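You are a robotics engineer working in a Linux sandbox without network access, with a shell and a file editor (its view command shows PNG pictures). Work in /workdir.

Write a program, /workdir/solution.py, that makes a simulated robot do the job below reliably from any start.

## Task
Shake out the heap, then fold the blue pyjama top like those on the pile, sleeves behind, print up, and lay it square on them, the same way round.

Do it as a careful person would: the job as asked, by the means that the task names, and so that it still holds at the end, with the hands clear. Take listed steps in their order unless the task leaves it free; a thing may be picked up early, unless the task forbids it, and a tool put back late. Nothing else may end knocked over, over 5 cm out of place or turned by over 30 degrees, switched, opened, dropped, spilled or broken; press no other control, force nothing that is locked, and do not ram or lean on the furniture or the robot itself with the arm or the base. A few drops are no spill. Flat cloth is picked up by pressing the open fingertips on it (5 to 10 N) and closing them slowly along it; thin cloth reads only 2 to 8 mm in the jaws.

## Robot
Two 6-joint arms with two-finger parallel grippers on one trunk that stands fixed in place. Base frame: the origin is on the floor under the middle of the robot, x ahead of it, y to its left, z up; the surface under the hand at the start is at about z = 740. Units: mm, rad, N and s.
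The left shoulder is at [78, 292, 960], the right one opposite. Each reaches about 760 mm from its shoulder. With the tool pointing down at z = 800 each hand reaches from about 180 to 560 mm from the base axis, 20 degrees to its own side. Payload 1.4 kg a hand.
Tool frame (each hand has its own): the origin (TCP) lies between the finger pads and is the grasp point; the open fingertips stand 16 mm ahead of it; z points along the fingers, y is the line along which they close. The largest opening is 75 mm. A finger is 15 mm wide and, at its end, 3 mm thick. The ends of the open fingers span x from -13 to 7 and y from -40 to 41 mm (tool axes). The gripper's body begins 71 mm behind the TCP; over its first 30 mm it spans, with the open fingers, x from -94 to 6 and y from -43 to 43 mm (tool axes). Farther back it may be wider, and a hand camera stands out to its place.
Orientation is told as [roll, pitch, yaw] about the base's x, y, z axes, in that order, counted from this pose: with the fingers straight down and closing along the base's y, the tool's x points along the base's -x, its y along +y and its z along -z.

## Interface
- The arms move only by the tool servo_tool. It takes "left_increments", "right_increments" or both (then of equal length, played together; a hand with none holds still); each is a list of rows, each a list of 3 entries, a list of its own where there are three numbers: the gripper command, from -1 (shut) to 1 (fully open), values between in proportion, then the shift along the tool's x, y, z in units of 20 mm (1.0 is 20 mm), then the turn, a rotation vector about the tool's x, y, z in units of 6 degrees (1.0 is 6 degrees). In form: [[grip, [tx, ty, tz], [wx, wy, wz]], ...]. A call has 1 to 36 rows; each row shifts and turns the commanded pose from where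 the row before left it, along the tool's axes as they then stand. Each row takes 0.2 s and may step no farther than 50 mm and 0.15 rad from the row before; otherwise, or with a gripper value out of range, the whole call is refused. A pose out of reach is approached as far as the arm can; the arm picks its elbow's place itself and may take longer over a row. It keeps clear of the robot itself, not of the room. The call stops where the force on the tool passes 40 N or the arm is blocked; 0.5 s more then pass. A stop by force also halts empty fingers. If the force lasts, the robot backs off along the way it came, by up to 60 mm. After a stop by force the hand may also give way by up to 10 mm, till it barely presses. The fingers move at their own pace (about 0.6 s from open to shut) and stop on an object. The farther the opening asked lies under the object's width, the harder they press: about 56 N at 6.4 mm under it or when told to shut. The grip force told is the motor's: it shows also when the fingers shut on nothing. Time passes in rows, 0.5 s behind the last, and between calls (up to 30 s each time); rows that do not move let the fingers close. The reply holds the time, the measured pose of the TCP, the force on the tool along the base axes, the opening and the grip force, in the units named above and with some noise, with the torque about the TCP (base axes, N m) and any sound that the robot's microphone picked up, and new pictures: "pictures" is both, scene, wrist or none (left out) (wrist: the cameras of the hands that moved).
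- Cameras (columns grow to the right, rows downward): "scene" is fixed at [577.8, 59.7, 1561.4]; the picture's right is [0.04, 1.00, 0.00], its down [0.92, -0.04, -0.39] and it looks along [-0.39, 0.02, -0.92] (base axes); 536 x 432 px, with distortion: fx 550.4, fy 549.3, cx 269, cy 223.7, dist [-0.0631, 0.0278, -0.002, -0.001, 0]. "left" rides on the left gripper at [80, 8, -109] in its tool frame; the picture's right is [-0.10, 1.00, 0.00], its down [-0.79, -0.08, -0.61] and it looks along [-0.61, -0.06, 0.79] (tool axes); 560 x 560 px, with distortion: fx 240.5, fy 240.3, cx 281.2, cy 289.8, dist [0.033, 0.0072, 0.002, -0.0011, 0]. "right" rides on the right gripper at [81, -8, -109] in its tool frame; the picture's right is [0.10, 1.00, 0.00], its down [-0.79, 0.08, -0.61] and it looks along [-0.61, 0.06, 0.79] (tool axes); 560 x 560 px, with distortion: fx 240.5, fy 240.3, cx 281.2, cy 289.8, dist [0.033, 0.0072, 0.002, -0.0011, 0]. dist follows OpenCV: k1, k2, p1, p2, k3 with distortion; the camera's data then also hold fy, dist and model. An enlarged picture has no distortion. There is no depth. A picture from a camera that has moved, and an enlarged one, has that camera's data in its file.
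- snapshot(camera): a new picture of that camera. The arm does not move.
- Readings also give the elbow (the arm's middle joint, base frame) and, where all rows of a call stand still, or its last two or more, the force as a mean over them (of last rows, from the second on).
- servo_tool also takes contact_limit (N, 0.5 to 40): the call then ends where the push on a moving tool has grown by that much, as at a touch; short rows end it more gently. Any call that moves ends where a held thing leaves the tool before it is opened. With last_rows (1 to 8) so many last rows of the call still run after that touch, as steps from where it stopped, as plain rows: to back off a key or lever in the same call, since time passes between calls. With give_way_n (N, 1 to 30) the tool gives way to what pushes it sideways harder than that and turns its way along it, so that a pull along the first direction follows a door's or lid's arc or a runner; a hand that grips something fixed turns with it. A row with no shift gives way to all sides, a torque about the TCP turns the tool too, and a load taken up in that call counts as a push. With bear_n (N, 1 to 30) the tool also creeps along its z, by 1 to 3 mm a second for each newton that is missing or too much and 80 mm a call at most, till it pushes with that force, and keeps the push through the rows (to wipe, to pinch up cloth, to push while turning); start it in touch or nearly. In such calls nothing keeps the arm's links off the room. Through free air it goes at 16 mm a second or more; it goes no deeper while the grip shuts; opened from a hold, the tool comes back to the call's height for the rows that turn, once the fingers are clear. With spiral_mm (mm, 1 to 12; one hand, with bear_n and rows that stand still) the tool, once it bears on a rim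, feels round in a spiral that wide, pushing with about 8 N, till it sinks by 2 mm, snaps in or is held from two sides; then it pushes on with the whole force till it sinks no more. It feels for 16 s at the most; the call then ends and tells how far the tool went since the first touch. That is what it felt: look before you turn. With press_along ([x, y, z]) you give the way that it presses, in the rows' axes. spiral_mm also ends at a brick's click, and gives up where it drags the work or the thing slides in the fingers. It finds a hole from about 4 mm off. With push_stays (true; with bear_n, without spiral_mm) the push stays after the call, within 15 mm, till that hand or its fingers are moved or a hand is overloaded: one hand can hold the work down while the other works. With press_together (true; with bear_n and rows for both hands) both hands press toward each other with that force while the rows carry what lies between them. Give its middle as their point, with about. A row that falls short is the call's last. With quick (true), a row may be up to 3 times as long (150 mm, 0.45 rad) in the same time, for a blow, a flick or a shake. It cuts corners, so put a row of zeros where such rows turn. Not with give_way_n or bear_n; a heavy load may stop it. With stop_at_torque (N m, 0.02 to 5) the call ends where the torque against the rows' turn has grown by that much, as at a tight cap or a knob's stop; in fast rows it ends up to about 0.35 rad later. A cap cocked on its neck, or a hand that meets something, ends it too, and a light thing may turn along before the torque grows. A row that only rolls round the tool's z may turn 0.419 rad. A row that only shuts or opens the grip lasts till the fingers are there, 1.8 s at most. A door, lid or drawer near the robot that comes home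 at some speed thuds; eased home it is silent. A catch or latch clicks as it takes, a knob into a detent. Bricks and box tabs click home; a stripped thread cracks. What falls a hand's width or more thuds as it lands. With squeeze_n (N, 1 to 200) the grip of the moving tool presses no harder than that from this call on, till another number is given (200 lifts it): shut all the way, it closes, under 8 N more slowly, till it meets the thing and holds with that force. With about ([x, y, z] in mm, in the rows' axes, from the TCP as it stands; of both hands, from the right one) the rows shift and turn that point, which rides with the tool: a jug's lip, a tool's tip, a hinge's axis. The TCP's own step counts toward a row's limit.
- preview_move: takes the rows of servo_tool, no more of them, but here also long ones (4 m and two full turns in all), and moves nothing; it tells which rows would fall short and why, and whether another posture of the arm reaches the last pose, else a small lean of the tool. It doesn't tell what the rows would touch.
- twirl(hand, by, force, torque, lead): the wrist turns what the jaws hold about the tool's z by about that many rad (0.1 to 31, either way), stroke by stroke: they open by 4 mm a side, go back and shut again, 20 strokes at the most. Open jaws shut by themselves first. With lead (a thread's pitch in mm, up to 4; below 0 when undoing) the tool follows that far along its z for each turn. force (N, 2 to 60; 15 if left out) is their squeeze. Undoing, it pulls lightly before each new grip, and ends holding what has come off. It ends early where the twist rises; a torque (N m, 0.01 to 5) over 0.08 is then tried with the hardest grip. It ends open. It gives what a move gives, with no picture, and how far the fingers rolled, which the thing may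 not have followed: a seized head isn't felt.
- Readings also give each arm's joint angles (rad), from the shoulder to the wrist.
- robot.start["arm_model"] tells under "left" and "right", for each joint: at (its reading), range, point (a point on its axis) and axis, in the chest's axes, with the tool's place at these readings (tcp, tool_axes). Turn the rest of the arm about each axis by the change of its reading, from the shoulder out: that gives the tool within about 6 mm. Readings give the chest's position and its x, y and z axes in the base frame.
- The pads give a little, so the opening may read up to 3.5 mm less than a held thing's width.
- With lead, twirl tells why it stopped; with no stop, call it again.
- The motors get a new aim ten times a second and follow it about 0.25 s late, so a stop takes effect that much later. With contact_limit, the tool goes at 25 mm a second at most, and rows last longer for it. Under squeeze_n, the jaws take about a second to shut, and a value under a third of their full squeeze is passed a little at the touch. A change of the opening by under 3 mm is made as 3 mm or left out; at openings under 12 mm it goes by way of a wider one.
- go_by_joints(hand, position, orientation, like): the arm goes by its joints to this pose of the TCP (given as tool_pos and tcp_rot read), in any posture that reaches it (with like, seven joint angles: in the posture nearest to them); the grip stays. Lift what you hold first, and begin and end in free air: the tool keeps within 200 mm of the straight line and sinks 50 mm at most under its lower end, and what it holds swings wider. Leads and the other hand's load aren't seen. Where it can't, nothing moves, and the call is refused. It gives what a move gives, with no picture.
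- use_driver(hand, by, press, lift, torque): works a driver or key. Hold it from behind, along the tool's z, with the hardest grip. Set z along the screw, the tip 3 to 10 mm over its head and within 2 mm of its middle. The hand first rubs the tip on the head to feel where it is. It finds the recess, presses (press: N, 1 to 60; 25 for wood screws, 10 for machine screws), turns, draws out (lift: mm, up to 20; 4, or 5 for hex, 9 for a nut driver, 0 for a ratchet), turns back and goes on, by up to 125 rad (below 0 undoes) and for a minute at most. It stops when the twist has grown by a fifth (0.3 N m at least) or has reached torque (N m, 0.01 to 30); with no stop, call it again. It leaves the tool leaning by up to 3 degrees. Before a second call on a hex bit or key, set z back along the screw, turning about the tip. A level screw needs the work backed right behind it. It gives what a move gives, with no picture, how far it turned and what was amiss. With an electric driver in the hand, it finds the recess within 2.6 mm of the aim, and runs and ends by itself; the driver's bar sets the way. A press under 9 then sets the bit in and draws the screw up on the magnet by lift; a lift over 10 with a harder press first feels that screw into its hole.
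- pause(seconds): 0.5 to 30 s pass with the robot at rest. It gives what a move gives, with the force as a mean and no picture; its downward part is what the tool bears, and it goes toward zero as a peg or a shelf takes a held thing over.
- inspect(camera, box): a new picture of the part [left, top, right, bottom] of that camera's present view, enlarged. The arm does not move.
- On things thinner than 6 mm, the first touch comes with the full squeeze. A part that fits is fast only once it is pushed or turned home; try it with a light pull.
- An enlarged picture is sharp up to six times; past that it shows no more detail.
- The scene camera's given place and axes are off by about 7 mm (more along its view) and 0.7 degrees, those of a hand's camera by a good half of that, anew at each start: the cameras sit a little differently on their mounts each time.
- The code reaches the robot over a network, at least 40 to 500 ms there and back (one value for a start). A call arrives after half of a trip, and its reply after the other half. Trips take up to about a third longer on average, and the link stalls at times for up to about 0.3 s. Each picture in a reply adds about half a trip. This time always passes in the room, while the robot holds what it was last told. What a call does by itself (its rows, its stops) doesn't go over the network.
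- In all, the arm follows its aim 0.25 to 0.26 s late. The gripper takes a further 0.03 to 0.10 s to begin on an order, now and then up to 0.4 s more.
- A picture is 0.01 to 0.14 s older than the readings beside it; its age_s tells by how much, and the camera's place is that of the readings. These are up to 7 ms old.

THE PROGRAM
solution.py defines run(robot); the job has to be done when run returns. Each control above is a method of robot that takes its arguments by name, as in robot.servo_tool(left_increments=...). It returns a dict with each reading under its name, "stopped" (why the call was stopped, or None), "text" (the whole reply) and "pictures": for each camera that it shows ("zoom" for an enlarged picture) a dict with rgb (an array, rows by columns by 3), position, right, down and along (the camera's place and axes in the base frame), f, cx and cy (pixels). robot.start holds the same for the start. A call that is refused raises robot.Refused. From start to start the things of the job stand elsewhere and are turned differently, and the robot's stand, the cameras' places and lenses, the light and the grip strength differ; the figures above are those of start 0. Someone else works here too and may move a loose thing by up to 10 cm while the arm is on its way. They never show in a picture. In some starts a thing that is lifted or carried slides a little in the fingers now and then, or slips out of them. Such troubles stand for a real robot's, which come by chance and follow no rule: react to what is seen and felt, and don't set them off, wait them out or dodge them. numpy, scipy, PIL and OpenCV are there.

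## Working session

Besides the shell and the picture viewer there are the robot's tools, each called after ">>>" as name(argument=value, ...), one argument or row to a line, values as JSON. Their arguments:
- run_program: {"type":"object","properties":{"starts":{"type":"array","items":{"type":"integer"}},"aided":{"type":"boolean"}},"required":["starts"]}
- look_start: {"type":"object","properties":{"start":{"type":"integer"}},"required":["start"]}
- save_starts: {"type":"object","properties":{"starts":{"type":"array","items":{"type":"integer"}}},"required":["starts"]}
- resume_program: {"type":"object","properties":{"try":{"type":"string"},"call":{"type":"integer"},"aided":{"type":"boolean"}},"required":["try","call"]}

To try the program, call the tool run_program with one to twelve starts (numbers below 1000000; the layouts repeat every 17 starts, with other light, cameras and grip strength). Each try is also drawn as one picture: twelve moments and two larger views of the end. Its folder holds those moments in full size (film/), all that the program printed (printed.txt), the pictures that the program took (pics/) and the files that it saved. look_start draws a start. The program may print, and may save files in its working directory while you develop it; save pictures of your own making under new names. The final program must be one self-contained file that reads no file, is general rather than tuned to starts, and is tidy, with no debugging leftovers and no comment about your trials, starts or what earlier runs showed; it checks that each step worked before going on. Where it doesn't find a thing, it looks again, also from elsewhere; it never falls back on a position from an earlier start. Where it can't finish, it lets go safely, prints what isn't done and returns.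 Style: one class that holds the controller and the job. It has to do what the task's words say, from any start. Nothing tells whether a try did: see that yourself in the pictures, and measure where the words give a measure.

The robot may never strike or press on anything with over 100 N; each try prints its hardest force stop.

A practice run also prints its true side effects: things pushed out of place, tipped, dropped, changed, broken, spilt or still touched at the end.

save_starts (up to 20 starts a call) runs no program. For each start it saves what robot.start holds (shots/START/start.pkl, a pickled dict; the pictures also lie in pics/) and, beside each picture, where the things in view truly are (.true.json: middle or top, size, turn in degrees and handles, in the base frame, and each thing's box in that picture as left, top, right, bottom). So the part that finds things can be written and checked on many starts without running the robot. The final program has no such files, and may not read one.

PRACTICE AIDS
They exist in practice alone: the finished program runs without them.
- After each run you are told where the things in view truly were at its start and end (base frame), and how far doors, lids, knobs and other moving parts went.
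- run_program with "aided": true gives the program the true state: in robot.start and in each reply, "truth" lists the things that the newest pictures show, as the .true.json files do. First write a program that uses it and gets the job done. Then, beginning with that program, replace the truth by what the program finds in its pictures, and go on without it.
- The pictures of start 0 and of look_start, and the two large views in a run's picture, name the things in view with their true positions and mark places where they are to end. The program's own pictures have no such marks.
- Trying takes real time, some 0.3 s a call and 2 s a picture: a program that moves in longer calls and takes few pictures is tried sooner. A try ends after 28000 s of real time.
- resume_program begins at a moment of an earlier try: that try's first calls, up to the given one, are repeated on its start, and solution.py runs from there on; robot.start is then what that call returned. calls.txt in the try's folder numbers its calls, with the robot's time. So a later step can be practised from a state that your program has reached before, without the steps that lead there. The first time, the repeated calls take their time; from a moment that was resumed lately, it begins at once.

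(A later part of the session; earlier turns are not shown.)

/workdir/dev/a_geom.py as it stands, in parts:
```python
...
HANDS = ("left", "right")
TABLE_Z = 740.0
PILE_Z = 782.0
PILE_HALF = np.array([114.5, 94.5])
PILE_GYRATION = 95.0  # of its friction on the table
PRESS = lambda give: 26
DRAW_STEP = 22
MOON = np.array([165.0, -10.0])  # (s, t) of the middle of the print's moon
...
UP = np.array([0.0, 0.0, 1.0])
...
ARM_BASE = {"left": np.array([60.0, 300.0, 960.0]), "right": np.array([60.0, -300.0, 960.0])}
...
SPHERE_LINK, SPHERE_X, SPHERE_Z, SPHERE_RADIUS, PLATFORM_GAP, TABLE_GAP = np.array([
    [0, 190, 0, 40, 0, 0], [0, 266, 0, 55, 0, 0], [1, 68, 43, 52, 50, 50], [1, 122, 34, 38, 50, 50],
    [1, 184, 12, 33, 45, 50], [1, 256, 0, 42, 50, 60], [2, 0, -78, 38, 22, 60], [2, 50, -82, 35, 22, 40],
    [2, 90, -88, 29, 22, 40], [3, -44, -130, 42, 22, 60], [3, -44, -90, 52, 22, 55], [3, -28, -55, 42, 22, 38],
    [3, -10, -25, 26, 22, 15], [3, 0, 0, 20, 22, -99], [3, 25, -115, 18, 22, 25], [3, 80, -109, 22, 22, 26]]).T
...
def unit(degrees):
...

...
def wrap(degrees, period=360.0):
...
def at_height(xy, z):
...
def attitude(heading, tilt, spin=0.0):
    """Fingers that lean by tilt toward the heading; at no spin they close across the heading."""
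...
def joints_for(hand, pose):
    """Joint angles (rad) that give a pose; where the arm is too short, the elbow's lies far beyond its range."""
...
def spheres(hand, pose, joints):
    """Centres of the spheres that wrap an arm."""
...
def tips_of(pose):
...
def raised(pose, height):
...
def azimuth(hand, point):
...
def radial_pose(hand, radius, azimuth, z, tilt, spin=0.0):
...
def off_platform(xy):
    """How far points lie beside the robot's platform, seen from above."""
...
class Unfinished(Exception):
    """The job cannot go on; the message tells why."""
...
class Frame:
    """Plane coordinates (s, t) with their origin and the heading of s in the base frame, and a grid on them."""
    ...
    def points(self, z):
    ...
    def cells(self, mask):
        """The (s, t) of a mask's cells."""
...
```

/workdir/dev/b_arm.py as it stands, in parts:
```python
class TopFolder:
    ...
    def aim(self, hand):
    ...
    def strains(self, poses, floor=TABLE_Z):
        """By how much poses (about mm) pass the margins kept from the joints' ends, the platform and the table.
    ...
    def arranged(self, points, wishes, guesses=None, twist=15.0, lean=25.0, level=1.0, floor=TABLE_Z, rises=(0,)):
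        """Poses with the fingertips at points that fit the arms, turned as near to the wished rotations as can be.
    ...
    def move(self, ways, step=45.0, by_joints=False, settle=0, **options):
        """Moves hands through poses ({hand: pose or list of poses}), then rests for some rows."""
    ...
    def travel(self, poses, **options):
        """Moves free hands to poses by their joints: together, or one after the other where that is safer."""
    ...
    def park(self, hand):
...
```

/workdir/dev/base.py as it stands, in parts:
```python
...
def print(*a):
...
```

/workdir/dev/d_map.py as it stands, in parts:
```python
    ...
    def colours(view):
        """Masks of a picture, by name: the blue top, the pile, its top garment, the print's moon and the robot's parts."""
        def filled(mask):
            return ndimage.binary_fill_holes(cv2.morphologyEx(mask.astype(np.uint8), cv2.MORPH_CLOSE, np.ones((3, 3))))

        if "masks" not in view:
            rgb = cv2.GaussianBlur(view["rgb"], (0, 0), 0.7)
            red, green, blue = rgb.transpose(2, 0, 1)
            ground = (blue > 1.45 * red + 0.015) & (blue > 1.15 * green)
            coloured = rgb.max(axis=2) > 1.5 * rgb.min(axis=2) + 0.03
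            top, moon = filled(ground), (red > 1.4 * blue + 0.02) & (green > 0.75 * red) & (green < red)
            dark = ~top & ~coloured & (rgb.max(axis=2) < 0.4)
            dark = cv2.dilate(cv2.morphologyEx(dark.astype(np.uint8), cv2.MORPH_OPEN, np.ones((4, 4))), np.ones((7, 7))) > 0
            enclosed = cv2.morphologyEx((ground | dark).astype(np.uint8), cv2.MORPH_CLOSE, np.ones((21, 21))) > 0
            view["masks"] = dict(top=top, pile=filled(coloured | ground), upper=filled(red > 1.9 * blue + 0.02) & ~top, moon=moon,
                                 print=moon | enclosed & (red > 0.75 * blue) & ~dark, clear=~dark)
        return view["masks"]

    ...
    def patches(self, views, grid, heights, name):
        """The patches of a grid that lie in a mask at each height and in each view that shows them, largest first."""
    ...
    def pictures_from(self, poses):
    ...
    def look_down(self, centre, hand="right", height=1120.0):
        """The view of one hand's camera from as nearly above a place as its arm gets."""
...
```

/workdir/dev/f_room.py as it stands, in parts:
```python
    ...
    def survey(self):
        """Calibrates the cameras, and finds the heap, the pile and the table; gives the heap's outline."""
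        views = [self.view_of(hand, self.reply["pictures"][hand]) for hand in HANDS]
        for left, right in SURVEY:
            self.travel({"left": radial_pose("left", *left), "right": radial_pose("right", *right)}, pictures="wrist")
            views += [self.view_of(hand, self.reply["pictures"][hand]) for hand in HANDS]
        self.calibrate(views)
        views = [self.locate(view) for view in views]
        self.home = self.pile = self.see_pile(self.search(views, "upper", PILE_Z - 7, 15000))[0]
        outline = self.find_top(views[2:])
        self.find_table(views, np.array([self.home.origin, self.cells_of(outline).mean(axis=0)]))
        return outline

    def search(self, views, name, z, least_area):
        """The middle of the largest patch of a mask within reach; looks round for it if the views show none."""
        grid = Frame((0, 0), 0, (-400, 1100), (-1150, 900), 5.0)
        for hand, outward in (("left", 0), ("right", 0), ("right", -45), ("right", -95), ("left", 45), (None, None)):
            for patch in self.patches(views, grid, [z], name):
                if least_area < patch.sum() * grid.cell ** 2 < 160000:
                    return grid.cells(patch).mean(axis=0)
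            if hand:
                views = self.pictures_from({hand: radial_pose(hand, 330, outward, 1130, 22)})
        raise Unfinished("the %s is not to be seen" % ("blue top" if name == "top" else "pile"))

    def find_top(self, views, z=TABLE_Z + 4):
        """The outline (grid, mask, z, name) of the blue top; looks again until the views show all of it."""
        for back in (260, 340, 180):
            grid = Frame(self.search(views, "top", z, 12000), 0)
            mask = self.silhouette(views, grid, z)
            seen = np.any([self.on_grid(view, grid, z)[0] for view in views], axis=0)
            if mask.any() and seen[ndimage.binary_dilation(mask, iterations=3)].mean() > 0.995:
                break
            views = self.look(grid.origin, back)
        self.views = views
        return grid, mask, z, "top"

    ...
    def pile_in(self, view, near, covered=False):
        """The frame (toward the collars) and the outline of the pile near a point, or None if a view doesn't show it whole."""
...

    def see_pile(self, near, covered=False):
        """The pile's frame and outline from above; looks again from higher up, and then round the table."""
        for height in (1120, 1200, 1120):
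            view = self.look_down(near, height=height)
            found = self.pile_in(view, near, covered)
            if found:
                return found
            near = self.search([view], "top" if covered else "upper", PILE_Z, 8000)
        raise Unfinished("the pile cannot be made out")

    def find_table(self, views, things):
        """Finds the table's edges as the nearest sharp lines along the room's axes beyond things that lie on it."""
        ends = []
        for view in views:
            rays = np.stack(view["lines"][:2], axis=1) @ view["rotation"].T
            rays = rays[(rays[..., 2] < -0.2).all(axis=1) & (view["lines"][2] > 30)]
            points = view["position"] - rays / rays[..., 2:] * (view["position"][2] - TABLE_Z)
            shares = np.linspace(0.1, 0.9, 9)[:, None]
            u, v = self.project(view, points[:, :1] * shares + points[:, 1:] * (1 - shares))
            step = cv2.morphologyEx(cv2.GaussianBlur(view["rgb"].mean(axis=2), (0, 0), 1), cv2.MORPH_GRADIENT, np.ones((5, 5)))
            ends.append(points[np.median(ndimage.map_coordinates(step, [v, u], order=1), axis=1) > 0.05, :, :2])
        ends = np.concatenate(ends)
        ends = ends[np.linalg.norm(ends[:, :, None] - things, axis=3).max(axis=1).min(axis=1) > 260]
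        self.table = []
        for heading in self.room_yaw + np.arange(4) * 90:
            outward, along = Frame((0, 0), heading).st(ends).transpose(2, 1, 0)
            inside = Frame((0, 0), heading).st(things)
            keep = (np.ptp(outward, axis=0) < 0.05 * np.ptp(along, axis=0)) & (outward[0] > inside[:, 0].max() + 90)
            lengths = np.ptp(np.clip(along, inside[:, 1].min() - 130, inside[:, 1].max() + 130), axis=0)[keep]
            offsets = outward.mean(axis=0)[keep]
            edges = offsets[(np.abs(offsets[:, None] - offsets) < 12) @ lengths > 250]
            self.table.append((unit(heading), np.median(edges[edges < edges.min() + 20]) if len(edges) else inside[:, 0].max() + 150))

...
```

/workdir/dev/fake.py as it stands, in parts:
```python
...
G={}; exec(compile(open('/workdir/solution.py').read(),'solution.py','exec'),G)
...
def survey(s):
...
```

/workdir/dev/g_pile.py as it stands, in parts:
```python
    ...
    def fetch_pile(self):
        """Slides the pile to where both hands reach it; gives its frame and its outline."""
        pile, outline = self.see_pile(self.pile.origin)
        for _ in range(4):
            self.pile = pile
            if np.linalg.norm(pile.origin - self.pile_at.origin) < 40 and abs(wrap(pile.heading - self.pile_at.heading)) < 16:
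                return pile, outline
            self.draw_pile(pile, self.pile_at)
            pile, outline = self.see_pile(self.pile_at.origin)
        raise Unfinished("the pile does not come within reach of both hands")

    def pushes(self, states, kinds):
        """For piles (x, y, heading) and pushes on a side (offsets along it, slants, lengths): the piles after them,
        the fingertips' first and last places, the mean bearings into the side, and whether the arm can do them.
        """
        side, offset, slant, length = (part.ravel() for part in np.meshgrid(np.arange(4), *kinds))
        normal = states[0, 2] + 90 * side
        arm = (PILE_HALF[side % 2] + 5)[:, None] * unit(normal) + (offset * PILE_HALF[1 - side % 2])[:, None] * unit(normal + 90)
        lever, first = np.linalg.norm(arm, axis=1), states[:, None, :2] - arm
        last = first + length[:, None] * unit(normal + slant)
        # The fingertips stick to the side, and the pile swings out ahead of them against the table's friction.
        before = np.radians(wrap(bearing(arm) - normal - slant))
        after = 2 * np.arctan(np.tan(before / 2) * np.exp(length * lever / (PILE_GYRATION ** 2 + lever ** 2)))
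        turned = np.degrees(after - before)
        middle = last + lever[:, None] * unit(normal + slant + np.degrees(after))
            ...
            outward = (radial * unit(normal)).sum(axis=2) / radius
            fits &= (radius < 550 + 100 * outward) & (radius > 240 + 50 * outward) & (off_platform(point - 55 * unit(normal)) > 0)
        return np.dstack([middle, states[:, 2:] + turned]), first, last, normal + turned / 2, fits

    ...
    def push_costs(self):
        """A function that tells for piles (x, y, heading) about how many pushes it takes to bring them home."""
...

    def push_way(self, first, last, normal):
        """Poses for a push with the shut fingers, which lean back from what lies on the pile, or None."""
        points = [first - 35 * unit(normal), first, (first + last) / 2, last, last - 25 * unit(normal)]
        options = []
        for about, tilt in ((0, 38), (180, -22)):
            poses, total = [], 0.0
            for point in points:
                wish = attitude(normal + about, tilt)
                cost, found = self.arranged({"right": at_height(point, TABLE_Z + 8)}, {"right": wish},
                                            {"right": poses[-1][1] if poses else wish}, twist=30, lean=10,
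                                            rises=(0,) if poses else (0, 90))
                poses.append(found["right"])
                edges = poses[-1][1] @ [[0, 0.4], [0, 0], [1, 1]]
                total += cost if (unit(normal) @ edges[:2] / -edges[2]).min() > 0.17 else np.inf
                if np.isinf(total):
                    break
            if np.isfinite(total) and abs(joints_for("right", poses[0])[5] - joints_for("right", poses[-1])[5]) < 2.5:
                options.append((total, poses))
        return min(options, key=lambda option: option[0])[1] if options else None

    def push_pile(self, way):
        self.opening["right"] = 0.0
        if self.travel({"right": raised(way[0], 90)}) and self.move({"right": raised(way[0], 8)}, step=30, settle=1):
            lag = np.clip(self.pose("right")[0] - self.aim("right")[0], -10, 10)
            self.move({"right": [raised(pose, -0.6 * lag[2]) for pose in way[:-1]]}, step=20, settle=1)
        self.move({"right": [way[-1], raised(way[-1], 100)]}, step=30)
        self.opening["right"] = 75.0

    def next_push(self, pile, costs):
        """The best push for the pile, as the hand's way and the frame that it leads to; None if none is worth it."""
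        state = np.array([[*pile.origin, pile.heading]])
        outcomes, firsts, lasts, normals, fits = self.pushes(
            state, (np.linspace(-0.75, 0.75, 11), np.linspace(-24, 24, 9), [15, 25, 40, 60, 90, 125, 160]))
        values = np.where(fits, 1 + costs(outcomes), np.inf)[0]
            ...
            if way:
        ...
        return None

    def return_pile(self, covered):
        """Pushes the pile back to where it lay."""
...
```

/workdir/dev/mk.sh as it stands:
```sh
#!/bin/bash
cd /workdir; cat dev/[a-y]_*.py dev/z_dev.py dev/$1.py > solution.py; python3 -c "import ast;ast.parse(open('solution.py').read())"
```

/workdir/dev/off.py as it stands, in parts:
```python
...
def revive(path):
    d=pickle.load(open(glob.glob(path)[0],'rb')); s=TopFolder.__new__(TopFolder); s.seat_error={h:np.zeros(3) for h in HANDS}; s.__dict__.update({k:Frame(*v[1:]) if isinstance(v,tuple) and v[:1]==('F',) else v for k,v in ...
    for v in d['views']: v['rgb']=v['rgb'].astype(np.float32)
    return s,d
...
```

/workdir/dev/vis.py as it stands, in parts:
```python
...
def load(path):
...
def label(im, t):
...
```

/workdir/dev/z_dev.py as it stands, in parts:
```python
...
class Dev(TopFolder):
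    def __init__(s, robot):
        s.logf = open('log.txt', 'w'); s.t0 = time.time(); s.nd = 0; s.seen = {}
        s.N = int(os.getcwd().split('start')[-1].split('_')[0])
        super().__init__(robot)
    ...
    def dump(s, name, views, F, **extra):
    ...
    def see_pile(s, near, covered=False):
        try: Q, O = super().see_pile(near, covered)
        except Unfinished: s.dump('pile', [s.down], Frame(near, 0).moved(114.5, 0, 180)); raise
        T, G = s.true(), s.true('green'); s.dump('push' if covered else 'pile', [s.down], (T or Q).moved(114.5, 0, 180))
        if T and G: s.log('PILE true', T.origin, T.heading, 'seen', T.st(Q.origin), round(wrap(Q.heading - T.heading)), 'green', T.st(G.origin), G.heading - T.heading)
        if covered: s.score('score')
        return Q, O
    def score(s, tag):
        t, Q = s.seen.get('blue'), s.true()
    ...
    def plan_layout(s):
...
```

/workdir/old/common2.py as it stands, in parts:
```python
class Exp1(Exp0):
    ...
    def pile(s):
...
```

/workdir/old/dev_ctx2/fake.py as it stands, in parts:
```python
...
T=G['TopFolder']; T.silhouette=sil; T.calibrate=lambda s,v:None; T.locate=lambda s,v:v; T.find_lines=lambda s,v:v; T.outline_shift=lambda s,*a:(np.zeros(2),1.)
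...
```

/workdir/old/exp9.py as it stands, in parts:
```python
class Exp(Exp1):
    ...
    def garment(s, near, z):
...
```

View /workdir/tmp/a.png

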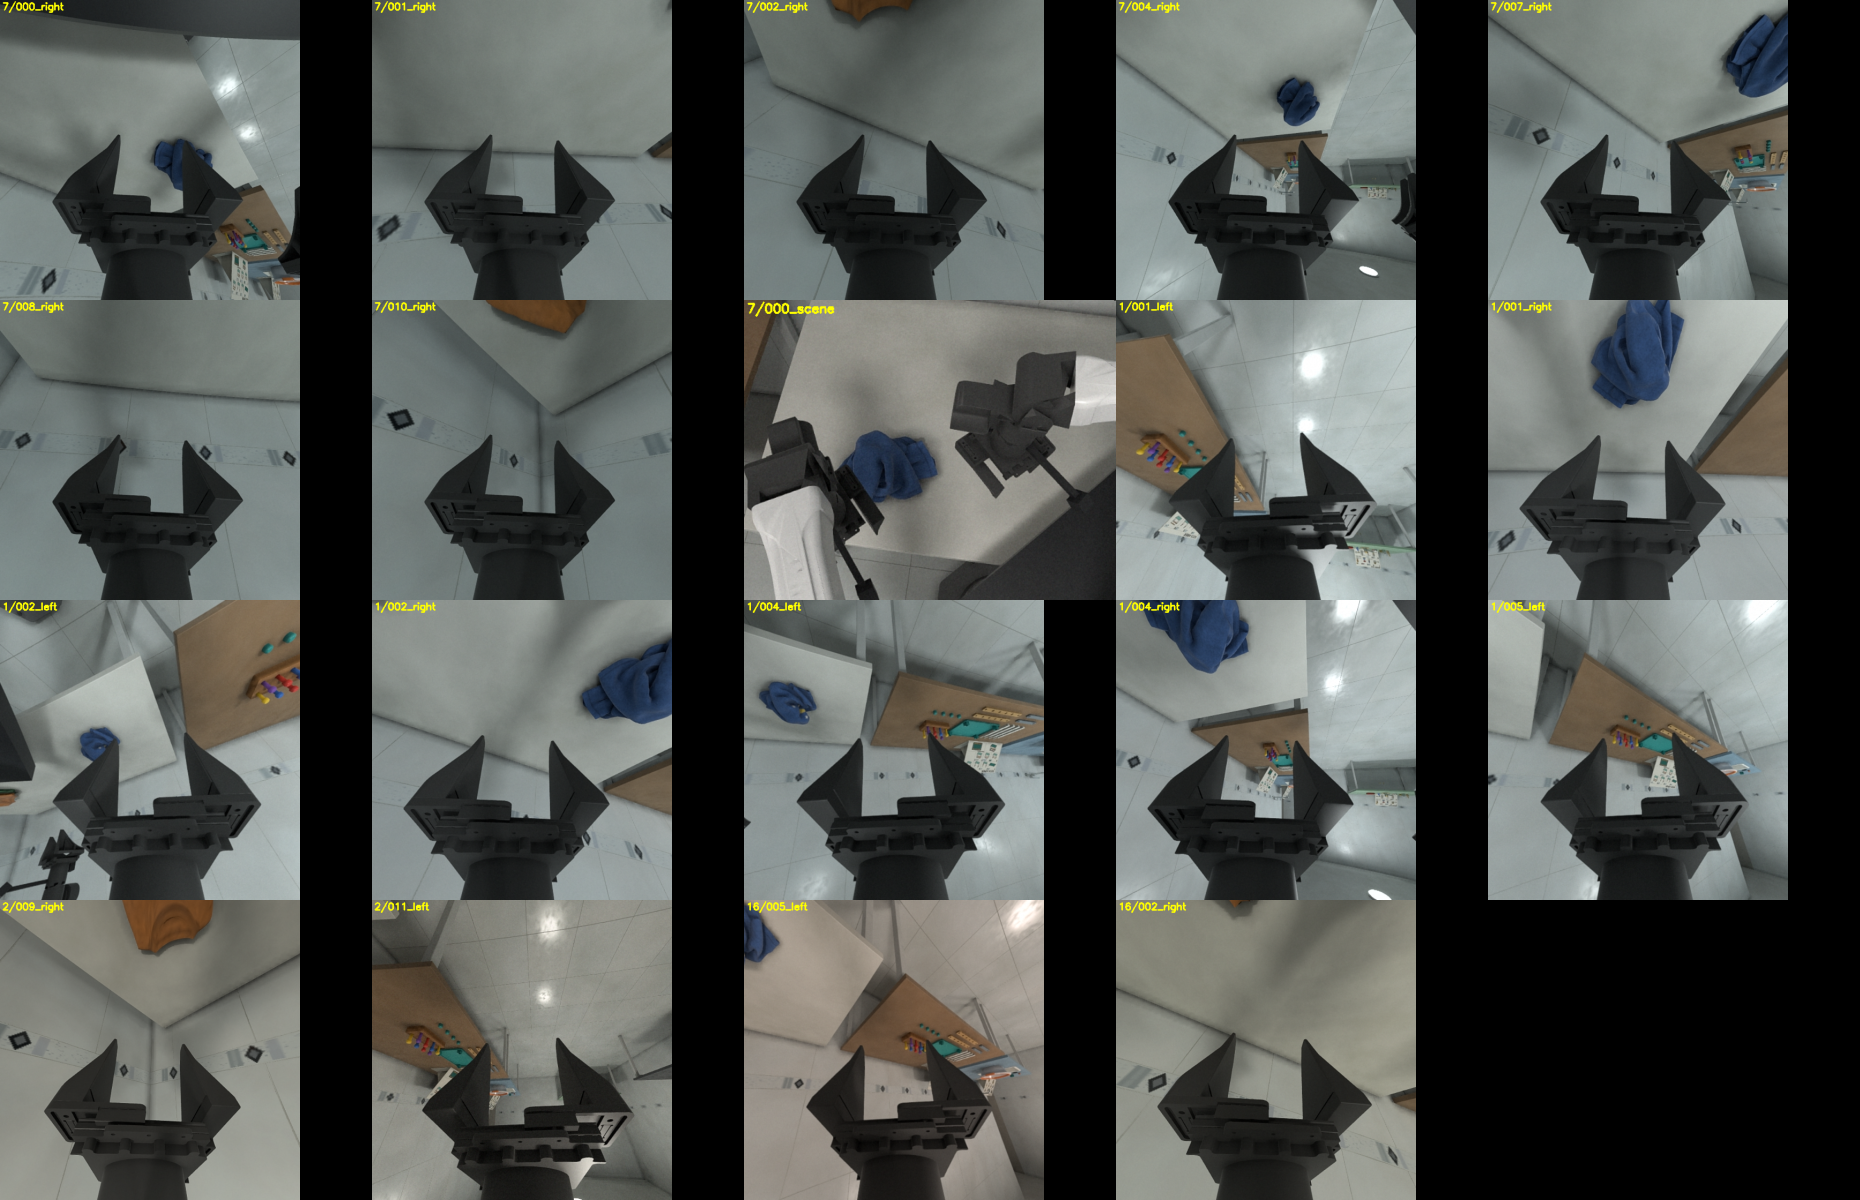

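```bash
cd /workdir
python3 - <<'E'
import re
p='dev/f_room.py'; s=open(p).read()
a=s.index('    def search('); b=s.index('    def find_top(')
s=s[:a]+'''    def search(self, views, name, z, hands):
        """Gives the middles of a mask's patches within reach of hands: first those in views, then looking round."""
        grid = Frame((0, 0), 0, (-400, 900), (-1150, 1000), 5.0)
        near = np.any([np.linalg.norm(grid.points(z) - ARM_BASE[hand], axis=2) < 850 for hand in hands], axis=0)
        for left, right in ((0, -95), (45, -50), (-30, 0), (None, None)):
            for patch in self.patches(views, grid, [z], name):
                if 6000 < patch.sum() * grid.cell ** 2 < 160000 and near[patch].mean() > 0.7:
                    yield grid.cells(patch).mean(axis=0)
            if left is not None:
                views = self.pictures_from({"left": radial_pose("left", 240, left, 1130, 18),
                                            "right": radial_pose("right", 240, right, 1130, 12)})
        raise Unfinished("the %s is not to be seen" % ("blue top" if name == "top" else "pile"))

'''+s[b:]
s=s.replace('Frame(self.search(views, "top", z, 12000), 0)','Frame(next(self.search(views, "top", z, HANDS)), 0)')
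s=s.replace('self.home = self.pile = self.see_pile(self.search(views, "upper", PILE_Z - 7, 15000))[0]','self.home = self.pile = self.see_pile(next(self.search(views, "upper", PILE_Z, ["right"])))[0]')
a=s.index('    def see_pile('); b=s.index('    def find_table(')
s=s[:a]+'''    def see_pile(self, near, covered=False):
        """The pile's frame and outline from above; looks again from higher up, and then round the table."""
        view = self.look_down(near)
        others = self.search([view], "top" if covered else "upper", PILE_Z, ["right"])
        while not (found := self.pile_in(view, near, covered)):
            near = next(others)
            view = self.look_down(near, height=1190)
        return found

'''+s[b:]
open(p,'w').write(s)
p='dev/d_map.py'; s=open(p).read()
s=s.replace('upper=filled(red > 1.9 * blue + 0.02) & ~top','upper=filled(red > 1.9 * blue + 0.02) & ~top')
open(p,'w').write(s)
E
cat > tmp/col.py <<'E'
exec(open('/workdir/dev/off.py').read())
for k in range(17):
    s,d=revive(f'tmp/sv{k}.pkl'); out=[]
    for v in d['views']:
        if v['camera'] not in HANDS: continue
        m=s.colours(v)['upper']; lab,n=ndimage.label(ndimage.binary_erosion(m,iterations=2))
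        for i in range(1,n+1):
            if (lab==i).sum()>600:
                c=np.median(v['rgb'][lab==i],axis=0); out.append((round(c[1]/c[0],2),round(c[2]/c[0],2)))
    print(k,sorted(set(out)))
E
OMP_NUM_THREADS=1 python3 tmp/col.py | sed 's/np.float32//g'; python3 -c "
import pickle,numpy as np
for k,l in enumerate(pickle.load(open('/workdir/tmp/layouts.pkl','rb'))) if isinstance(pickle.load(open('/workdir/tmp/layouts.pkl','rb')),list) else pickle.load(open('/workdir/tmp/layouts.pkl','rb')).items():
    h=np.array(l['home']); print(k,h.round(),[(int(e),int(e-h[:2]@u)) for u,e in l['table']])"
```

```text
0 [((0.63), (0.33)), ((0.64), (0.37)), ((0.64), (0.38)), ((0.65), (0.37)), ((0.67), (0.44)), ((0.67), (0.45)), ((0.68), (0.46))]
1 [((0.63), (0.38)), ((0.64), (0.39))]
2 [((0.6), (0.32)), ((0.62), (0.33)), ((0.63), (0.34))]
3 [((0.64), (0.36)), ((0.64), (0.37)), ((0.67), (0.38)), ((0.68), (0.45)), ((0.69), (0.45))]
4 [((0.63), (0.39)), ((0.64), (0.36)), ((0.64), (0.38)), ((0.66), (0.41)), ((0.69), (0.46)), ((0.69), (0.47))]
5 [((0.63), (0.36)), ((0.64), (0.38)), ((0.66), (0.34)), ((0.67), (0.46))]
6 [((0.62), (0.36)), ((0.64), (0.36)), ((0.64), (0.37)), ((0.65), (0.36)), ((0.67), (0.44)), ((0.68), (0.45)), ((0.69), (0.45))]
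7 [((0.6), (0.34)), ((0.63), (0.34)), ((0.63), (0.35))]
8 [((0.61), (0.43)), ((0.64), (0.38)), ((0.65), (0.37)), ((0.65), (0.41)), ((0.67), (0.45)), ((0.68), (0.45)), ((0.68), (0.46)), ((0.68), (0.47))]
9 [((0.65), (0.4)), ((0.65), (0.41)), ((0.65), (0.42)), ((0.66), (0.43)), ((0.67), (0.46)), ((0.68), (0.47))]
10 [((0.61), (0.35)), ((0.65), (0.39)), ((0.66), (0.4)), ((0.66), (0.42)), ((0.69), (0.47)), ((0.7), (0.48))]
11 [((0.64), (0.37)), ((0.65), (0.39)), ((0.67), (0.35)), ((0.68), (0.46)), ((0.68), (0.47))]
12 [((0.62), (0.36)), ((0.64), (0.37)), ((0.65), (0.37)), ((0.67), (0.43)), ((0.68), (0.45)), ((0.69), (0.47))]
13 [((0.59), (0.33)), ((0.65), (0.37)), ((0.66), (0.37)), ((0.67), (0.44)), ((0.68), (0.46))]
14 [((0.65), (0.37)), ((0.65), (0.39)), ((0.67), (0.34)), ((0.68), (0.46)), ((0.69), (0.46))]
15 [((0.63), (0.36)), ((0.64), (0.37)), ((0.66), (0.3)), ((0.68), (0.46))]
16 [((0.6), (0.32)), ((0.63), (0.35))]
0 [ 519 -519   -4] [(906, 391), (400, 923), (-236, 278), (896, 373)]
1 [ -82 -829  -17] [(330, 983), (-271, 245), (803, 150), (969, 452)]
2 [  49 -592  -72] [(825, 374), (594, 981), (-116, 333), (712, 325)]
3 [ 375 -511  -31] [(869, 491), (410, 919), (-243, 135), (904, 396)]
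4 [ 423 -600  -26] [(928, 501), (296, 893), (-238, 189), (990, 393)]
5 [ 341 -684  -10] [(859, 518), (357, 1041), (-222, 118), (952, 268)]
6 [ 440 -460    4] [(972, 530), (442, 900), (-273, 168), (840, 382)]
7 [  52 -578  -13] [(822, 381), (697, 1074), (-117, 323), (593, 216)]
8 [ 491 -574   26] [(914, 419), (340, 910), (-215, 280), (950, 380)]
9 [ 746 -256   49] [(919, 564), (204, 908), (-220, 133), (1082, 378)]
10 [ 543 -655   18] [(981, 444), (345, 1005), (-283, 254), (927, 267)]
11 [ 456 -610   27] [(865, 406), (343, 951), (-248, 210), (949, 341)]
12 [ 498 -571  -16] [(959, 459), (397, 966), (-273, 226), (901, 332)]
13 [ 501 -613   22] [(976, 477), (343, 958), (-280, 218), (942, 328)]
14 [ 480 -676  -24] [(870, 374), (358, 1022), (-224, 271), (944, 280)]
15 [ 409 -653  -13] [(816, 405), (395, 1047), (-248, 161), (902, 250)]
16 [   3 -598  -39] [(877, 456), (550, 974), (-174, 246), (777, 352)]
```

```bash
cd /workdir && cat > tmp/col.py <<'E'
exec(open('/workdir/dev/off.py').read())
for f in sorted(glob.glob('runs/024_start*/01_pile.pkl')):
    s,d=revive(f); out=[]
    for v in d['views']:
        m=s.colours(v)['upper']; lab,n=ndimage.label(ndimage.binary_erosion(m,iterations=2))
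        for i in range(1,n+1):
            if (lab==i).sum()>600:
                c=v['rgb'][lab==i]; out.append((np.percentile(c[:,1]/c[:,0],[5,50,85]).round(2).tolist(),np.percentile(c[:,2]/c[:,0],[5,50,95]).round(2).tolist()))
    print(f,out)
E
OMP_NUM_THREADS=1 python3 tmp/col.py
```

```text
runs/024_start11/01_pile.pkl [([0.62, 0.64, 0.68], [0.34, 0.36, 0.44])]
runs/024_start14/01_pile.pkl [([0.61, 0.64, 0.7], [0.32, 0.36, 0.45])]
runs/024_start15/01_pile.pkl [([0.61, 0.63, 0.69], [0.31, 0.34, 0.43])]
runs/024_start3/01_pile.pkl [([0.62, 0.64, 0.7], [0.34, 0.36, 0.45])]
runs/024_start5/01_pile.pkl [([0.62, 0.63, 0.68], [0.33, 0.36, 0.43])]
runs/024_start6/01_pile.pkl [([0.61, 0.63, 0.7], [0.31, 0.35, 0.44])]
runs/024_start8/01_pile.pkl [([0.62, 0.64, 0.68], [0.33, 0.36, 0.43])]
runs/024_start9/01_pile.pkl [([0.61, 0.63, 0.68], [0.33, 0.36, 0.44])]
```

```bash
cd /workdir && python3 - <<'E'
p='dev/g_pile.py'; s=open(p).read()
a=s.index('    def push_way('); b=s.index('    def next_push(')
s=s[:a]+'''    def push_way(self, first, last, normal):
        """Poses for a push with the shut fingers, which lean back from what lies on the pile, or None."""
        poses = []
        for point in (first - 35 * unit(normal), first, (first + last) / 2, last):
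            outward = azimuth("right", point)
            lean = PUSH_LEAN + 22 * max(np.cos(np.radians(normal - outward)), 0)
            wish = attitude(normal, lean, outward - normal)
            cost, found = self.arranged({"right": at_height(point, TABLE_Z)}, {"right": wish},
                                        {"right": poses[-1][1] if poses else wish}, twist=30, lean=10, rises=(0,) if poses else (0, 90))
            pose = found["right"]
            edges = pose[1] @ [[0, 0.4], [0, 0], [1, 1]]
            centres = spheres("right", pose, joints_for("right", pose))[:, :2]
            off_walls = min((edge - centres @ outward - SPHERE_RADIUS).min() for outward, edge in self.table if edge > 0)
            if np.isinf(cost) or (unit(normal) @ edges[:2] / -edges[2]).min() < 0.05 or off_walls < 25:
                return None
            poses.append(pose)
        return poses

    def push_pile(self, way):
        """Slides the shut fingertips over the table along a way, so that they meet the lowest garment."""
        self.opening["right"] = 0.0
        if self.travel({"right": raised(way[0], 90)}) and self.move({"right": raised(way[0], 15)}, step=30):
            self.move({"right": raised(way[0], -PUSH_DEPTH)}, step=10, settle=1)
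            if self.move({"right": [raised(pose, -PUSH_DEPTH) for pose in way[1:]]}, step=PUSH_STEP, settle=1):
                short = np.clip(tips_of(way[-1]) - tips_of(self.pose("right")), -30, 30)
                self.move({"right": (self.aim("right")[0] + at_height(short, 0), way[-1][1])}, step=PUSH_STEP, settle=1)
        self.note("PUSH", tips_of(way[0]), tips_of(way[1]), tips_of(way[-1]), tips_of(self.pose("right")))
        self.last_push = [tips_of(way[0]), tips_of(way[1]), tips_of(way[-1]), tips_of(self.pose("right")), way[-1][1]]
        back = self.pose("right")[0] + (way[0][0] - way[1][0]) * 0.6
        self.move({"right": [(back + UP * rise, way[-1][1]) for rise in (10, 100)]}, step=30)
        self.opening["right"] = 75.0

'''+s[b:]
s=s.replace("(PILE_HALF[side % 2] + 5)","(PILE_HALF[side % 2] - 3)")
s=s.replace("< 40 and abs(wrap(pile.heading - self.pile_at.heading)) < 16","< 40 and abs(wrap(pile.heading - self.pile_at.heading)) < 21")
open(p,'w').write(s)
p='dev/a_geom.py'; s=open(p).read()
s=s.replace("PRESS = lambda give: 26\n","PRESS = lambda give: 36\nPUSH_LEAN, PUSH_DEPTH, PUSH_STEP = 12, 10, 16\n")
open(p,'w').write(s)
p='dev/z_dev.py'; s=open(p).read()
s=s.replace("        if covered: s.score('score')\n","        if covered: s.score('score')\n        if T and G: s.track.append((getattr(s, 'last_push', None), np.r_[T.origin, T.heading], np.r_[G.origin, G.heading], np.r_[Q.origin, Q.heading])); s.last_push = None; pickle.dump(s.track, open('track.pkl', 'wb'))\n")
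s=s.replace("s.seen = {}\n","s.seen = {}; s.track = []\n")
s=s.replace("except Unfinished: s.dump('pile', [s.down]","except Unfinished: s.dump('pile', [s.down] if hasattr(s, 'down') else []")
open(p,'w').write(s)
E
cat > dev/exp11.py <<'E'
class Exp(Dev):
    def work(s):
        s.survey(); s.plan_layout(); s.park('left')
        s.pile_at = Frame(s.pile_at.origin + (0, -50), s.pile_at.heading)
        s.fetch_pile(); s.return_pile(False); s.park('right')
V = lambda l, d: dict(PUSH_LEAN=l, PUSH_DEPTH=d)
VAR = {3: V(12, 10), 4: V(12, 0), 5: V(20, 10), 6: V(12, 18), 8: V(12, 10), 10: V(20, 0), 11: V(12, 10), 14: V(12, 18), 2: V(12, 10), 7: V(12, 10), 16: V(12, 10), 1: V(12, 10)}
E
dev/mk.sh exp11; for k in 3 4 5 6 8 10 11 14 2 7 16 1; do OMP_NUM_THREADS=1 python3 dev/fake.py $k; tail -2 tmp/dry_start$k/log.txt | head -1| cut -c1-100; grep 'pile at' tmp/dry_start$k/log.txt | tail -1; done
```

```text
3 t 66 gap [180.   0.] pushes 4 []
pile at [ 376.2 -510.1] -32 off [0.5 1.4] -1
pile at [ 376.2 -510.1] -32 off [0.5 1.4] -1
4 t 77 gap [119.   0.] pushes 5 []
pile at [ 416.3 -598.8] -30 off [-6.5 -1.8] -4
pile at [ 416.3 -598.8] -30 off [-6.5 -1.8] -4
5 t 82 gap [71.  0.] pushes 5 []
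pile at [ 334.6 -686.8] -7 off [-5.8 -3.9] 3
pile at [ 334.6 -686.8] -7 off [-5.8 -3.9] 3
6 t 76 gap [169.   0.] pushes 5 []
pile at [ 437.9 -453.3] -4 off [-1.6  6.8] -8
pile at [ 437.9 -453.3] -4 off [-1.6  6.8] -8
8 t 91 gap [89.  0.] pushes 6 []
pile at [ 492.5 -576.9] 27 off [ 0.1 -3.2] 1
pile at [ 492.5 -576.9] 27 off [ 0.1 -3.2] 1
10 t 90 gap [100.   0.] pushes 6 []
pile at [ 546. -660.] 18 off [ 1.3 -5.7] 0
pile at [ 546. -660.] 18 off [ 1.3 -5.7] 0
11 t 92 gap [177.   0.] pushes 6 []
pile at [ 451.1 -612.9] 26 off [-5.7 -0.4] -1
pile at [ 451.1 -612.9] 26 off [-5.7 -0.4] -1
14 t 83 gap [238.   0.] pushes 5 []
pile at [ 473.6 -686.3] -28 off [ -1.7 -12. ] -4
pile at [ 473.6 -686.3] -28 off [ -1.7 -12. ] -4
2 t 46 gap [234.   0.] pushes 2 ["EXC Unfinished('the pile is 462 mm and 25 degrees from where it lay') [('run', 1312), ('work', 1319), ('return_pile', 1096)]"]
pile at [ 490.  -452.7] -97 off [  3.8 462.5] -25
pile at [ 490.  -452.7] -97 off [  3.8 462.5] -25
7 t 25 gap [184.   0.] pushes 0 ["EXC Unfinished('the pile is 533 mm and 47 degrees from where it lay') [('run', 1312), ('work', 1319), ('return_pile', 1096)]"]
pile at [ 480. -260.] -60 off [345.5 406.1] -47
pile at [ 480. -260.] -60 off [345.5 406.1] -47
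16 t 48 gap [187.   0.] pushes 2 ["EXC Unfinished('the pile is 509 mm and 57 degrees from where it lay') [('run', 1312), ('work', 1319), ('return_pile', 1096)]"]
pile at [ 492.6 -457. ] -97 off [291.7 417.7] -58
pile at [ 492.6 -457. ] -97 off [291.7 417.7] -58
1 t 100 gap [153.   0.] pushes 6 []
pile at [ -80.4 -826.3] -24 off [0.7 3. ] -7
pile at [ -80.4 -826.3] -24 off [0.7 3. ] -7
```

```bash
cd /workdir && cat tmp/pushsim.py; cat > tmp/dbg.py <<'E'
exec(open('/workdir/dev/off.py').read())
LY=pickle.load(open('tmp/layouts.pkl','rb'))
s,d=revive('tmp/sv7.pkl'); s.wrist_error={h:np.zeros(6) for h in HANDS}
# feasibility map of a push start/end for each normal
for normal in (0,-45,-90,-135,180,135,90,45):
    s.table=[(unit(0),2000)]
    print('normal',normal)
    for x in range(700,-250,-50):
        row=''
        for y in range(-100,-1000,-50):
            p=np.array([x,y],float); r=np.linalg.norm(p-ARM_BASE['right'][:2])
            if r>720 or off_platform(p)<-10: row+=' '; continue
            out=azimuth('right',p); lean=12+22*max(np.cos(np.radians(normal-out)),0); wish=attitude(normal,lean,out-normal)
            c,f=s.arranged({'right':at_height(p,740)},{'right':wish},twist=30,lean=10); e=f['right'][1]@[[0,.4],[0,0],[1,1]]
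            ok=np.isfinite(c) and (unit(normal)@e[:2]/-e[2]).min()>0.05
            o=np.cos(np.radians(normal-out)); m=(r<550+100*o)&(r>240+50*o)&(off_platform(p-55*unit(normal))>0)
            row+={(1,1):'#',(1,0):'+',(0,1):'!',(0,0):'.'}[int(ok),int(m)]
        print('%5d'%x,row)
E
OMP_NUM_THREADS=1 python3 tmp/dbg.py > tmp/dbg.txt; python3 - <<'E'
L=open('/workdir/tmp/dbg.txt').read().split('\n'); B=[L[i*20:i*20+20] for i in range(8)]
for r in range(20): print(''.join((b[r] if i==0 or r==0 else b[r][5:]).ljust(25 if i==0 else 20) for i,b in enumerate(B)))
E
```

```text
exec(open('/workdir/dev/off.py').read())
LY=pickle.load(open('tmp/layouts.pkl','rb')); rng=np.random.default_rng(int(sys.argv[2]))
for k in eval(sys.argv[1]):
    s,d=revive(f'tmp/sv{k}.pkl'); s.table=LY[k]['table']; h=LY[k]['home']; s.home=Frame(h,h[2]); s.plan_layout(); s.pile=s.pile_at; t0=time.time(); costs=s.push_costs(); t1=time.time()-t0
    pw=s.push_way; last=[]
    def rec(*a): last.append(a); return pw(*a)
    s.push_way=rec
    for rep in range(3):
      P=s.pile_at; log=[]
      for n in range(14):
        M=Frame(P.origin+rng.normal(0,4,2),P.heading+rng.normal(0,2)); last.clear(); p=s.next_push(M,costs)
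        if not p: log.append(f'end({len(last)})'); break
        a,b=last[-1][:2]; v=(b-a)/np.linalg.norm(b-a); c=P.origin-a; rho=rng.uniform(75,125); ln=np.linalg.norm(b-a)+rng.normal(0,5); l=np.linalg.norm(c)
        f0=np.radians(wrap(bearing(c)-bearing(v))); f1=2*np.arctan(np.tan(f0/2)*np.exp(ln*l/(rho**2+l*l)))
        P=Frame(a+v*ln+l*unit(bearing(v)+np.degrees(f1)),P.heading+np.degrees(f1-f0))
        log.append(f"{len(last)-1 or ''}:{np.linalg.norm(b-a):.0f}>{np.linalg.norm(P.origin-s.home.origin):.0f}/{wrap(P.heading-s.home.heading):.0f}")
      print(k,'%.1f'%costs(np.array([[[*s.pile.origin,s.pile.heading]]]))[0,0],len(log)-1,' '.join(log),'cpu',round(t1))
normal 0                 normal -45          normal -90          normal -135         normal 180          normal 135          normal 90           normal 45           
  700 ++#####++++         +++++++++++         ...++++++++         ...........         ...........         ...........         ++++++.....         +++++++++++        
  650 ##########+++       ++########+++       ..+++++++++++       .........+...       .............       .............       +++++++......       #######++++++      
  600 ###########+++      ############++      .+++#####++++.      ..............      ..............      ..............      #####+++......      #########+++++     
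  550 ############+++     #############++     +###########+++     ...++++++++++++     ...............     ++++++.........     ########+......     ##########++++.    
  500 #############+++    ##############++    #############+++    .+########++++++    ++#####++.......    #######+........    #########+......    ###########++++.   
  450 ##############+++   ###############++   ##############+++   ############+++++   ##########.......   #########+.......   ##########+......   ############++.+.  
  400 ###############++   ################+   ###############++   #############++++   ###########+.....   ##########+......   ###########+.....   #############++..  
  350 ####+##########+++  ################++  ################++  ##############++++  ############+.....  ###########+......  ############......  #############++... 
  300 ++.....+#######+++  +++++++++#######++  ####++##########++  ###############+++  #############+....  ############+.....  ###++#######+.....  ++++++++######+... 
  250         ########++          .########+          +########+          ########++          ######+.+.          #####.....          #####.....          ######+..+ 
  200         +#######++          .+#######+          .########+          +#######++          #######+..          #####+....          #####+....          ######+... 
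  150         +#######++          ++#######+          .+#######+          +########+          +######++.          ######....          #####+....          +#####+... 
  100         +#######++          ++#######+          ..#######+          ++#######+          +######+++          ######+...          #####+....          +#####+... 
   50         +######+++          ++#######+          ..#######+          ++#######+          +#######++          +#####+...          #####+....          +#####+... 
    0         +######+++          ++#######+          .+#######+          ++#######+          +#######++          +#####+...          #####+....          ######.... 
  -50         #######++.          +#######++          .+#######+          .+#######+          +#######++          ######+...          #####+....          ######.... 
 -100         ######++..          +#######++          .########+          .########+          +#######++          ######+...          #####+....          #####..... 
 -150         ######+...          +#######++          .########+          .########+          #######+++          ######+...          #####.....          #####..... 
 -200         #####+....          .######+++          .#######++          .#######++          #######+++          ######+...          ####+.....          ####...... 
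```

```bash
cd /workdir && python3 - <<'E'
p='dev/g_pile.py'; s=open(p).read()
s=s.replace("fits &= (radius < 550 + 100 * outward) & (radius > 240 + 50 * outward) & (off_platform(point - 55 * unit(normal)) > 0)",
"fits &= (radius < np.minimum(605 + 140 * outward, 650)) & (radius > 220 + 30 * outward)\n            fits &= off_platform(point - 25 * unit(normal)) > 5")
open(p,'w').write(s)
E
(OMP_NUM_THREADS=1 python3 tmp/pushsim.py '[1,2,7,16]' 0 &  OMP_NUM_THREADS=1 python3 tmp/pushsim.py '[9,8,11,5]' 0; wait)
```

```text
9 21.1 13 :60>169/-80 :60>178/-66 :25>183/-60 :60>239/-51 :90>326/-40 :15>342/-39 :15>337/-35 :15>360/-35 :15>348/-36 :15>332/-37 :15>328/-39 :15>320/-40 :15>328/-44 :60>296/-50 cpu 1
9 21.1 13 :40>171/-86 :90>190/-64 :125>297/-51 :25>330/-49 :15>315/-50 :15>319/-48 :15>303/-49 :15>320/-48 :15>305/-48 :15>301/-43 :15>298/-47 :15>296/-45 :15>293/-48 :60>249/-52 cpu 1
9 21.1 13 :60>166/-79 :60>179/-62 :60>226/-54 :125>325/-37 :15>349/-36 :15>333/-37 :15>343/-41 :15>333/-41 :15>325/-43 :15>319/-45 :15>323/-49 :15>308/-50 :15>302/-46 :15>297/-42 cpu 1
8 7.1 6 :160>481/-70 :160>307/-76 :160>214/-48 :160>97/-28 :60>78/-18 :90>14/-2 end(0) cpu 1
8 7.1 5 22:90>432/-70 :160>277/-65 :160>153/-34 :160>32/-5 :40>5/-1 end(0) cpu 1
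8 7.1 5 7:125>461/-76 :160>300/-73 :160>198/-34 :125>99/-15 :125>15/2 end(0) cpu 1
11 7.5 5 19:125>477/-92 :160>325/-80 :160>218/-55 :125>134/-33 :160>9/-4 end(0) cpu 2
11 7.5 6 2:125>481/-76 :160>325/-74 :160>207/-46 :160>87/-27 :125>27/2 :25>5/1 end(0) cpu 2
11 7.5 5 20:160>497/-67 1:160>376/-32 :160>240/-16 :160>82/-14 2:90>13/-0 end(0) cpu 2
5 7.0 5 23:90>536/-42 :160>404/-37 2:160>274/-13 :125>148/-3 :160>18/6 end(0) cpu 2
5 7.0 5 11:90>534/-57 :160>378/-57 :160>248/-29 :160>93/-11 :90>10/1 end(0) cpu 2
5 7.0 5 3:125>553/-39 :160>415/-35 :125>292/-29 :160>162/1 :160>5/-4 end(0) cpu 2
1 7.5 5 3:160>547/-63 1:160>397/-55 :160>259/-54 :160>123/-25 :160>8/5 end(0) cpu 3
1 7.5 5 3:160>540/-62 3:160>386/-56 :160>236/-52 :125>133/-25 :160>10/-0 end(0) cpu 3
1 7.5 5 2:160>539/-63 :160>396/-42 :160>264/-61 :160>136/-34 :160>20/-12 end(25) cpu 3
2 7.9 0 end(30) cpu 2
2 7.9 0 end(30) cpu 2
2 7.9 0 end(30) cpu 2
7 8.0 8 :125>570/-56 :160>445/-52 :160>325/-27 :160>218/-9 :60>169/-14 23:15>153/-16 10:15>157/-14 13:60>150/-19 end(30) cpu 2
7 8.0 6 7:125>568/-54 :160>445/-59 :160>330/-26 :160>212/-9 :60>166/-16 2:125>95/-8 end(30) cpu 2
7 8.0 6 9:125>563/-57 :160>447/-56 :160>316/-35 :160>200/-23 :60>159/-15 9:90>111/-25 end(30) cpu 2
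16 10.2 6 4:125>616/-40 :160>478/-42 :160>368/-44 :160>203/-29 :160>63/-16 :90>14/-2 end(0) cpu 2
16 10.2 3 :90>607/-36 :160>501/-47 :160>379/-55 end(30) cpu 2
16 10.2 6 :125>612/-40 :160>484/-42 2:160>379/-0 :160>211/-5 :160>87/-7 :90>9/-1 end(0) cpu 2
```

```bash
cd /workdir && cat > tmp/dbg.py <<'E'
exec(open('/workdir/dev/off.py').read())
LY=pickle.load(open('tmp/layouts.pkl','rb'))
for k in (2,8,7):
    s,d=revive(f'tmp/sv{k}.pkl'); s.table=LY[k]['table']; h=LY[k]['home']; s.home=Frame(h,h[2]); s.plan_layout(); s.pile=s.pile_at; costs=s.push_costs()
    print(k,s.pile_at.origin,s.pile_at.heading,np.degrees(s.wrist_error['right']))
    n=[0]
    def pw(first,last,normal):
        poses=[]; n[0]+=1
        for point in (first - 35 * unit(normal), first, (first + last) / 2, last):
            outward = azimuth("right", point)
            lean = PUSH_LEAN + 22 * max(np.cos(np.radians(normal - outward)), 0)
            wish = attitude(normal, lean, outward - normal)
            cost, found = s.arranged({"right": at_height(point, TABLE_Z)}, {"right": wish},
                                        {"right": poses[-1][1] if poses else wish}, twist=30, lean=10, rises=(0,) if poses else (0, 90))
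            pose = found["right"]; edges = pose[1] @ [[0, 0.4], [0, 0], [1, 1]]
            centres = spheres("right", pose, joints_for("right", pose))[:, :2]
            off_walls = min((edge - centres @ outward - SPHERE_RADIUS).min() for outward, edge in s.table if edge > 0)
            e=(unit(normal) @ edges[:2] / -edges[2])
            if np.isinf(cost) or e.min() < 0.05 or off_walls < 25:
                if n[0]%4==1: print('rej',len(poses),point,round(normal),cost,e.round(2).tolist(),round(off_walls),np.nonzero(s.strains({'right':pose})[0]>3)[0])
                return None
            poses.append(pose)
        return poses
    s.push_way=pw; s.next_push(s.pile_at,costs)
E
OMP_NUM_THREADS=1 python3 tmp/dbg.py
```

```text
2 [ 510. -255.] -63.4105554445547 [ 0.   0.   0.   1.  -0.6 -1.8]
rej 0 [ 558.9 -394. ] 110 1.2867890075400532 [0.06, 0.25] 19 []
rej 0 [ 546.1 -400.4] 109 1.3925195297515118 [0.21, 0.43] -1 []
rej 0 [ 560.7 -393.3] 113 1.4428177069788173 [0.05, 0.27] 17 []
rej 0 [ 533.4 -406.8] 109 0.6448654254720699 [0.09, 0.31] 14 []
rej 0 [ 545.3 -400.7] 108 0.8805441982210996 [0.08, 0.28] 16 []
rej 0 [ 546.7 -400.2] 110 0.9725557558916513 [0.07, 0.28] 16 []
rej 0 [ 534.3 -406.5] 111 0.6917672529695473 [0.09, 0.31] 14 []
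rej 0 [ 508.1 -419.4] 109 0.2336027456833894 [0.14, 0.37] 9 []
8 [ 480. -210.] -60.0 [ 0.   0.   0.   2.3 -0.8  0.8]
rej 1 [ 572.6 -285.3] 132 1.2936550579402541 [0.03, 0.3] 202 []
7 [ 480. -210.] -60.0 [ 0.   0.   0.  -1.2  0.8 -1.2]
rej 0 [ 596.1 -311.2] 132 2.9670914659148213 [-0.1, 0.18] 70 []
```

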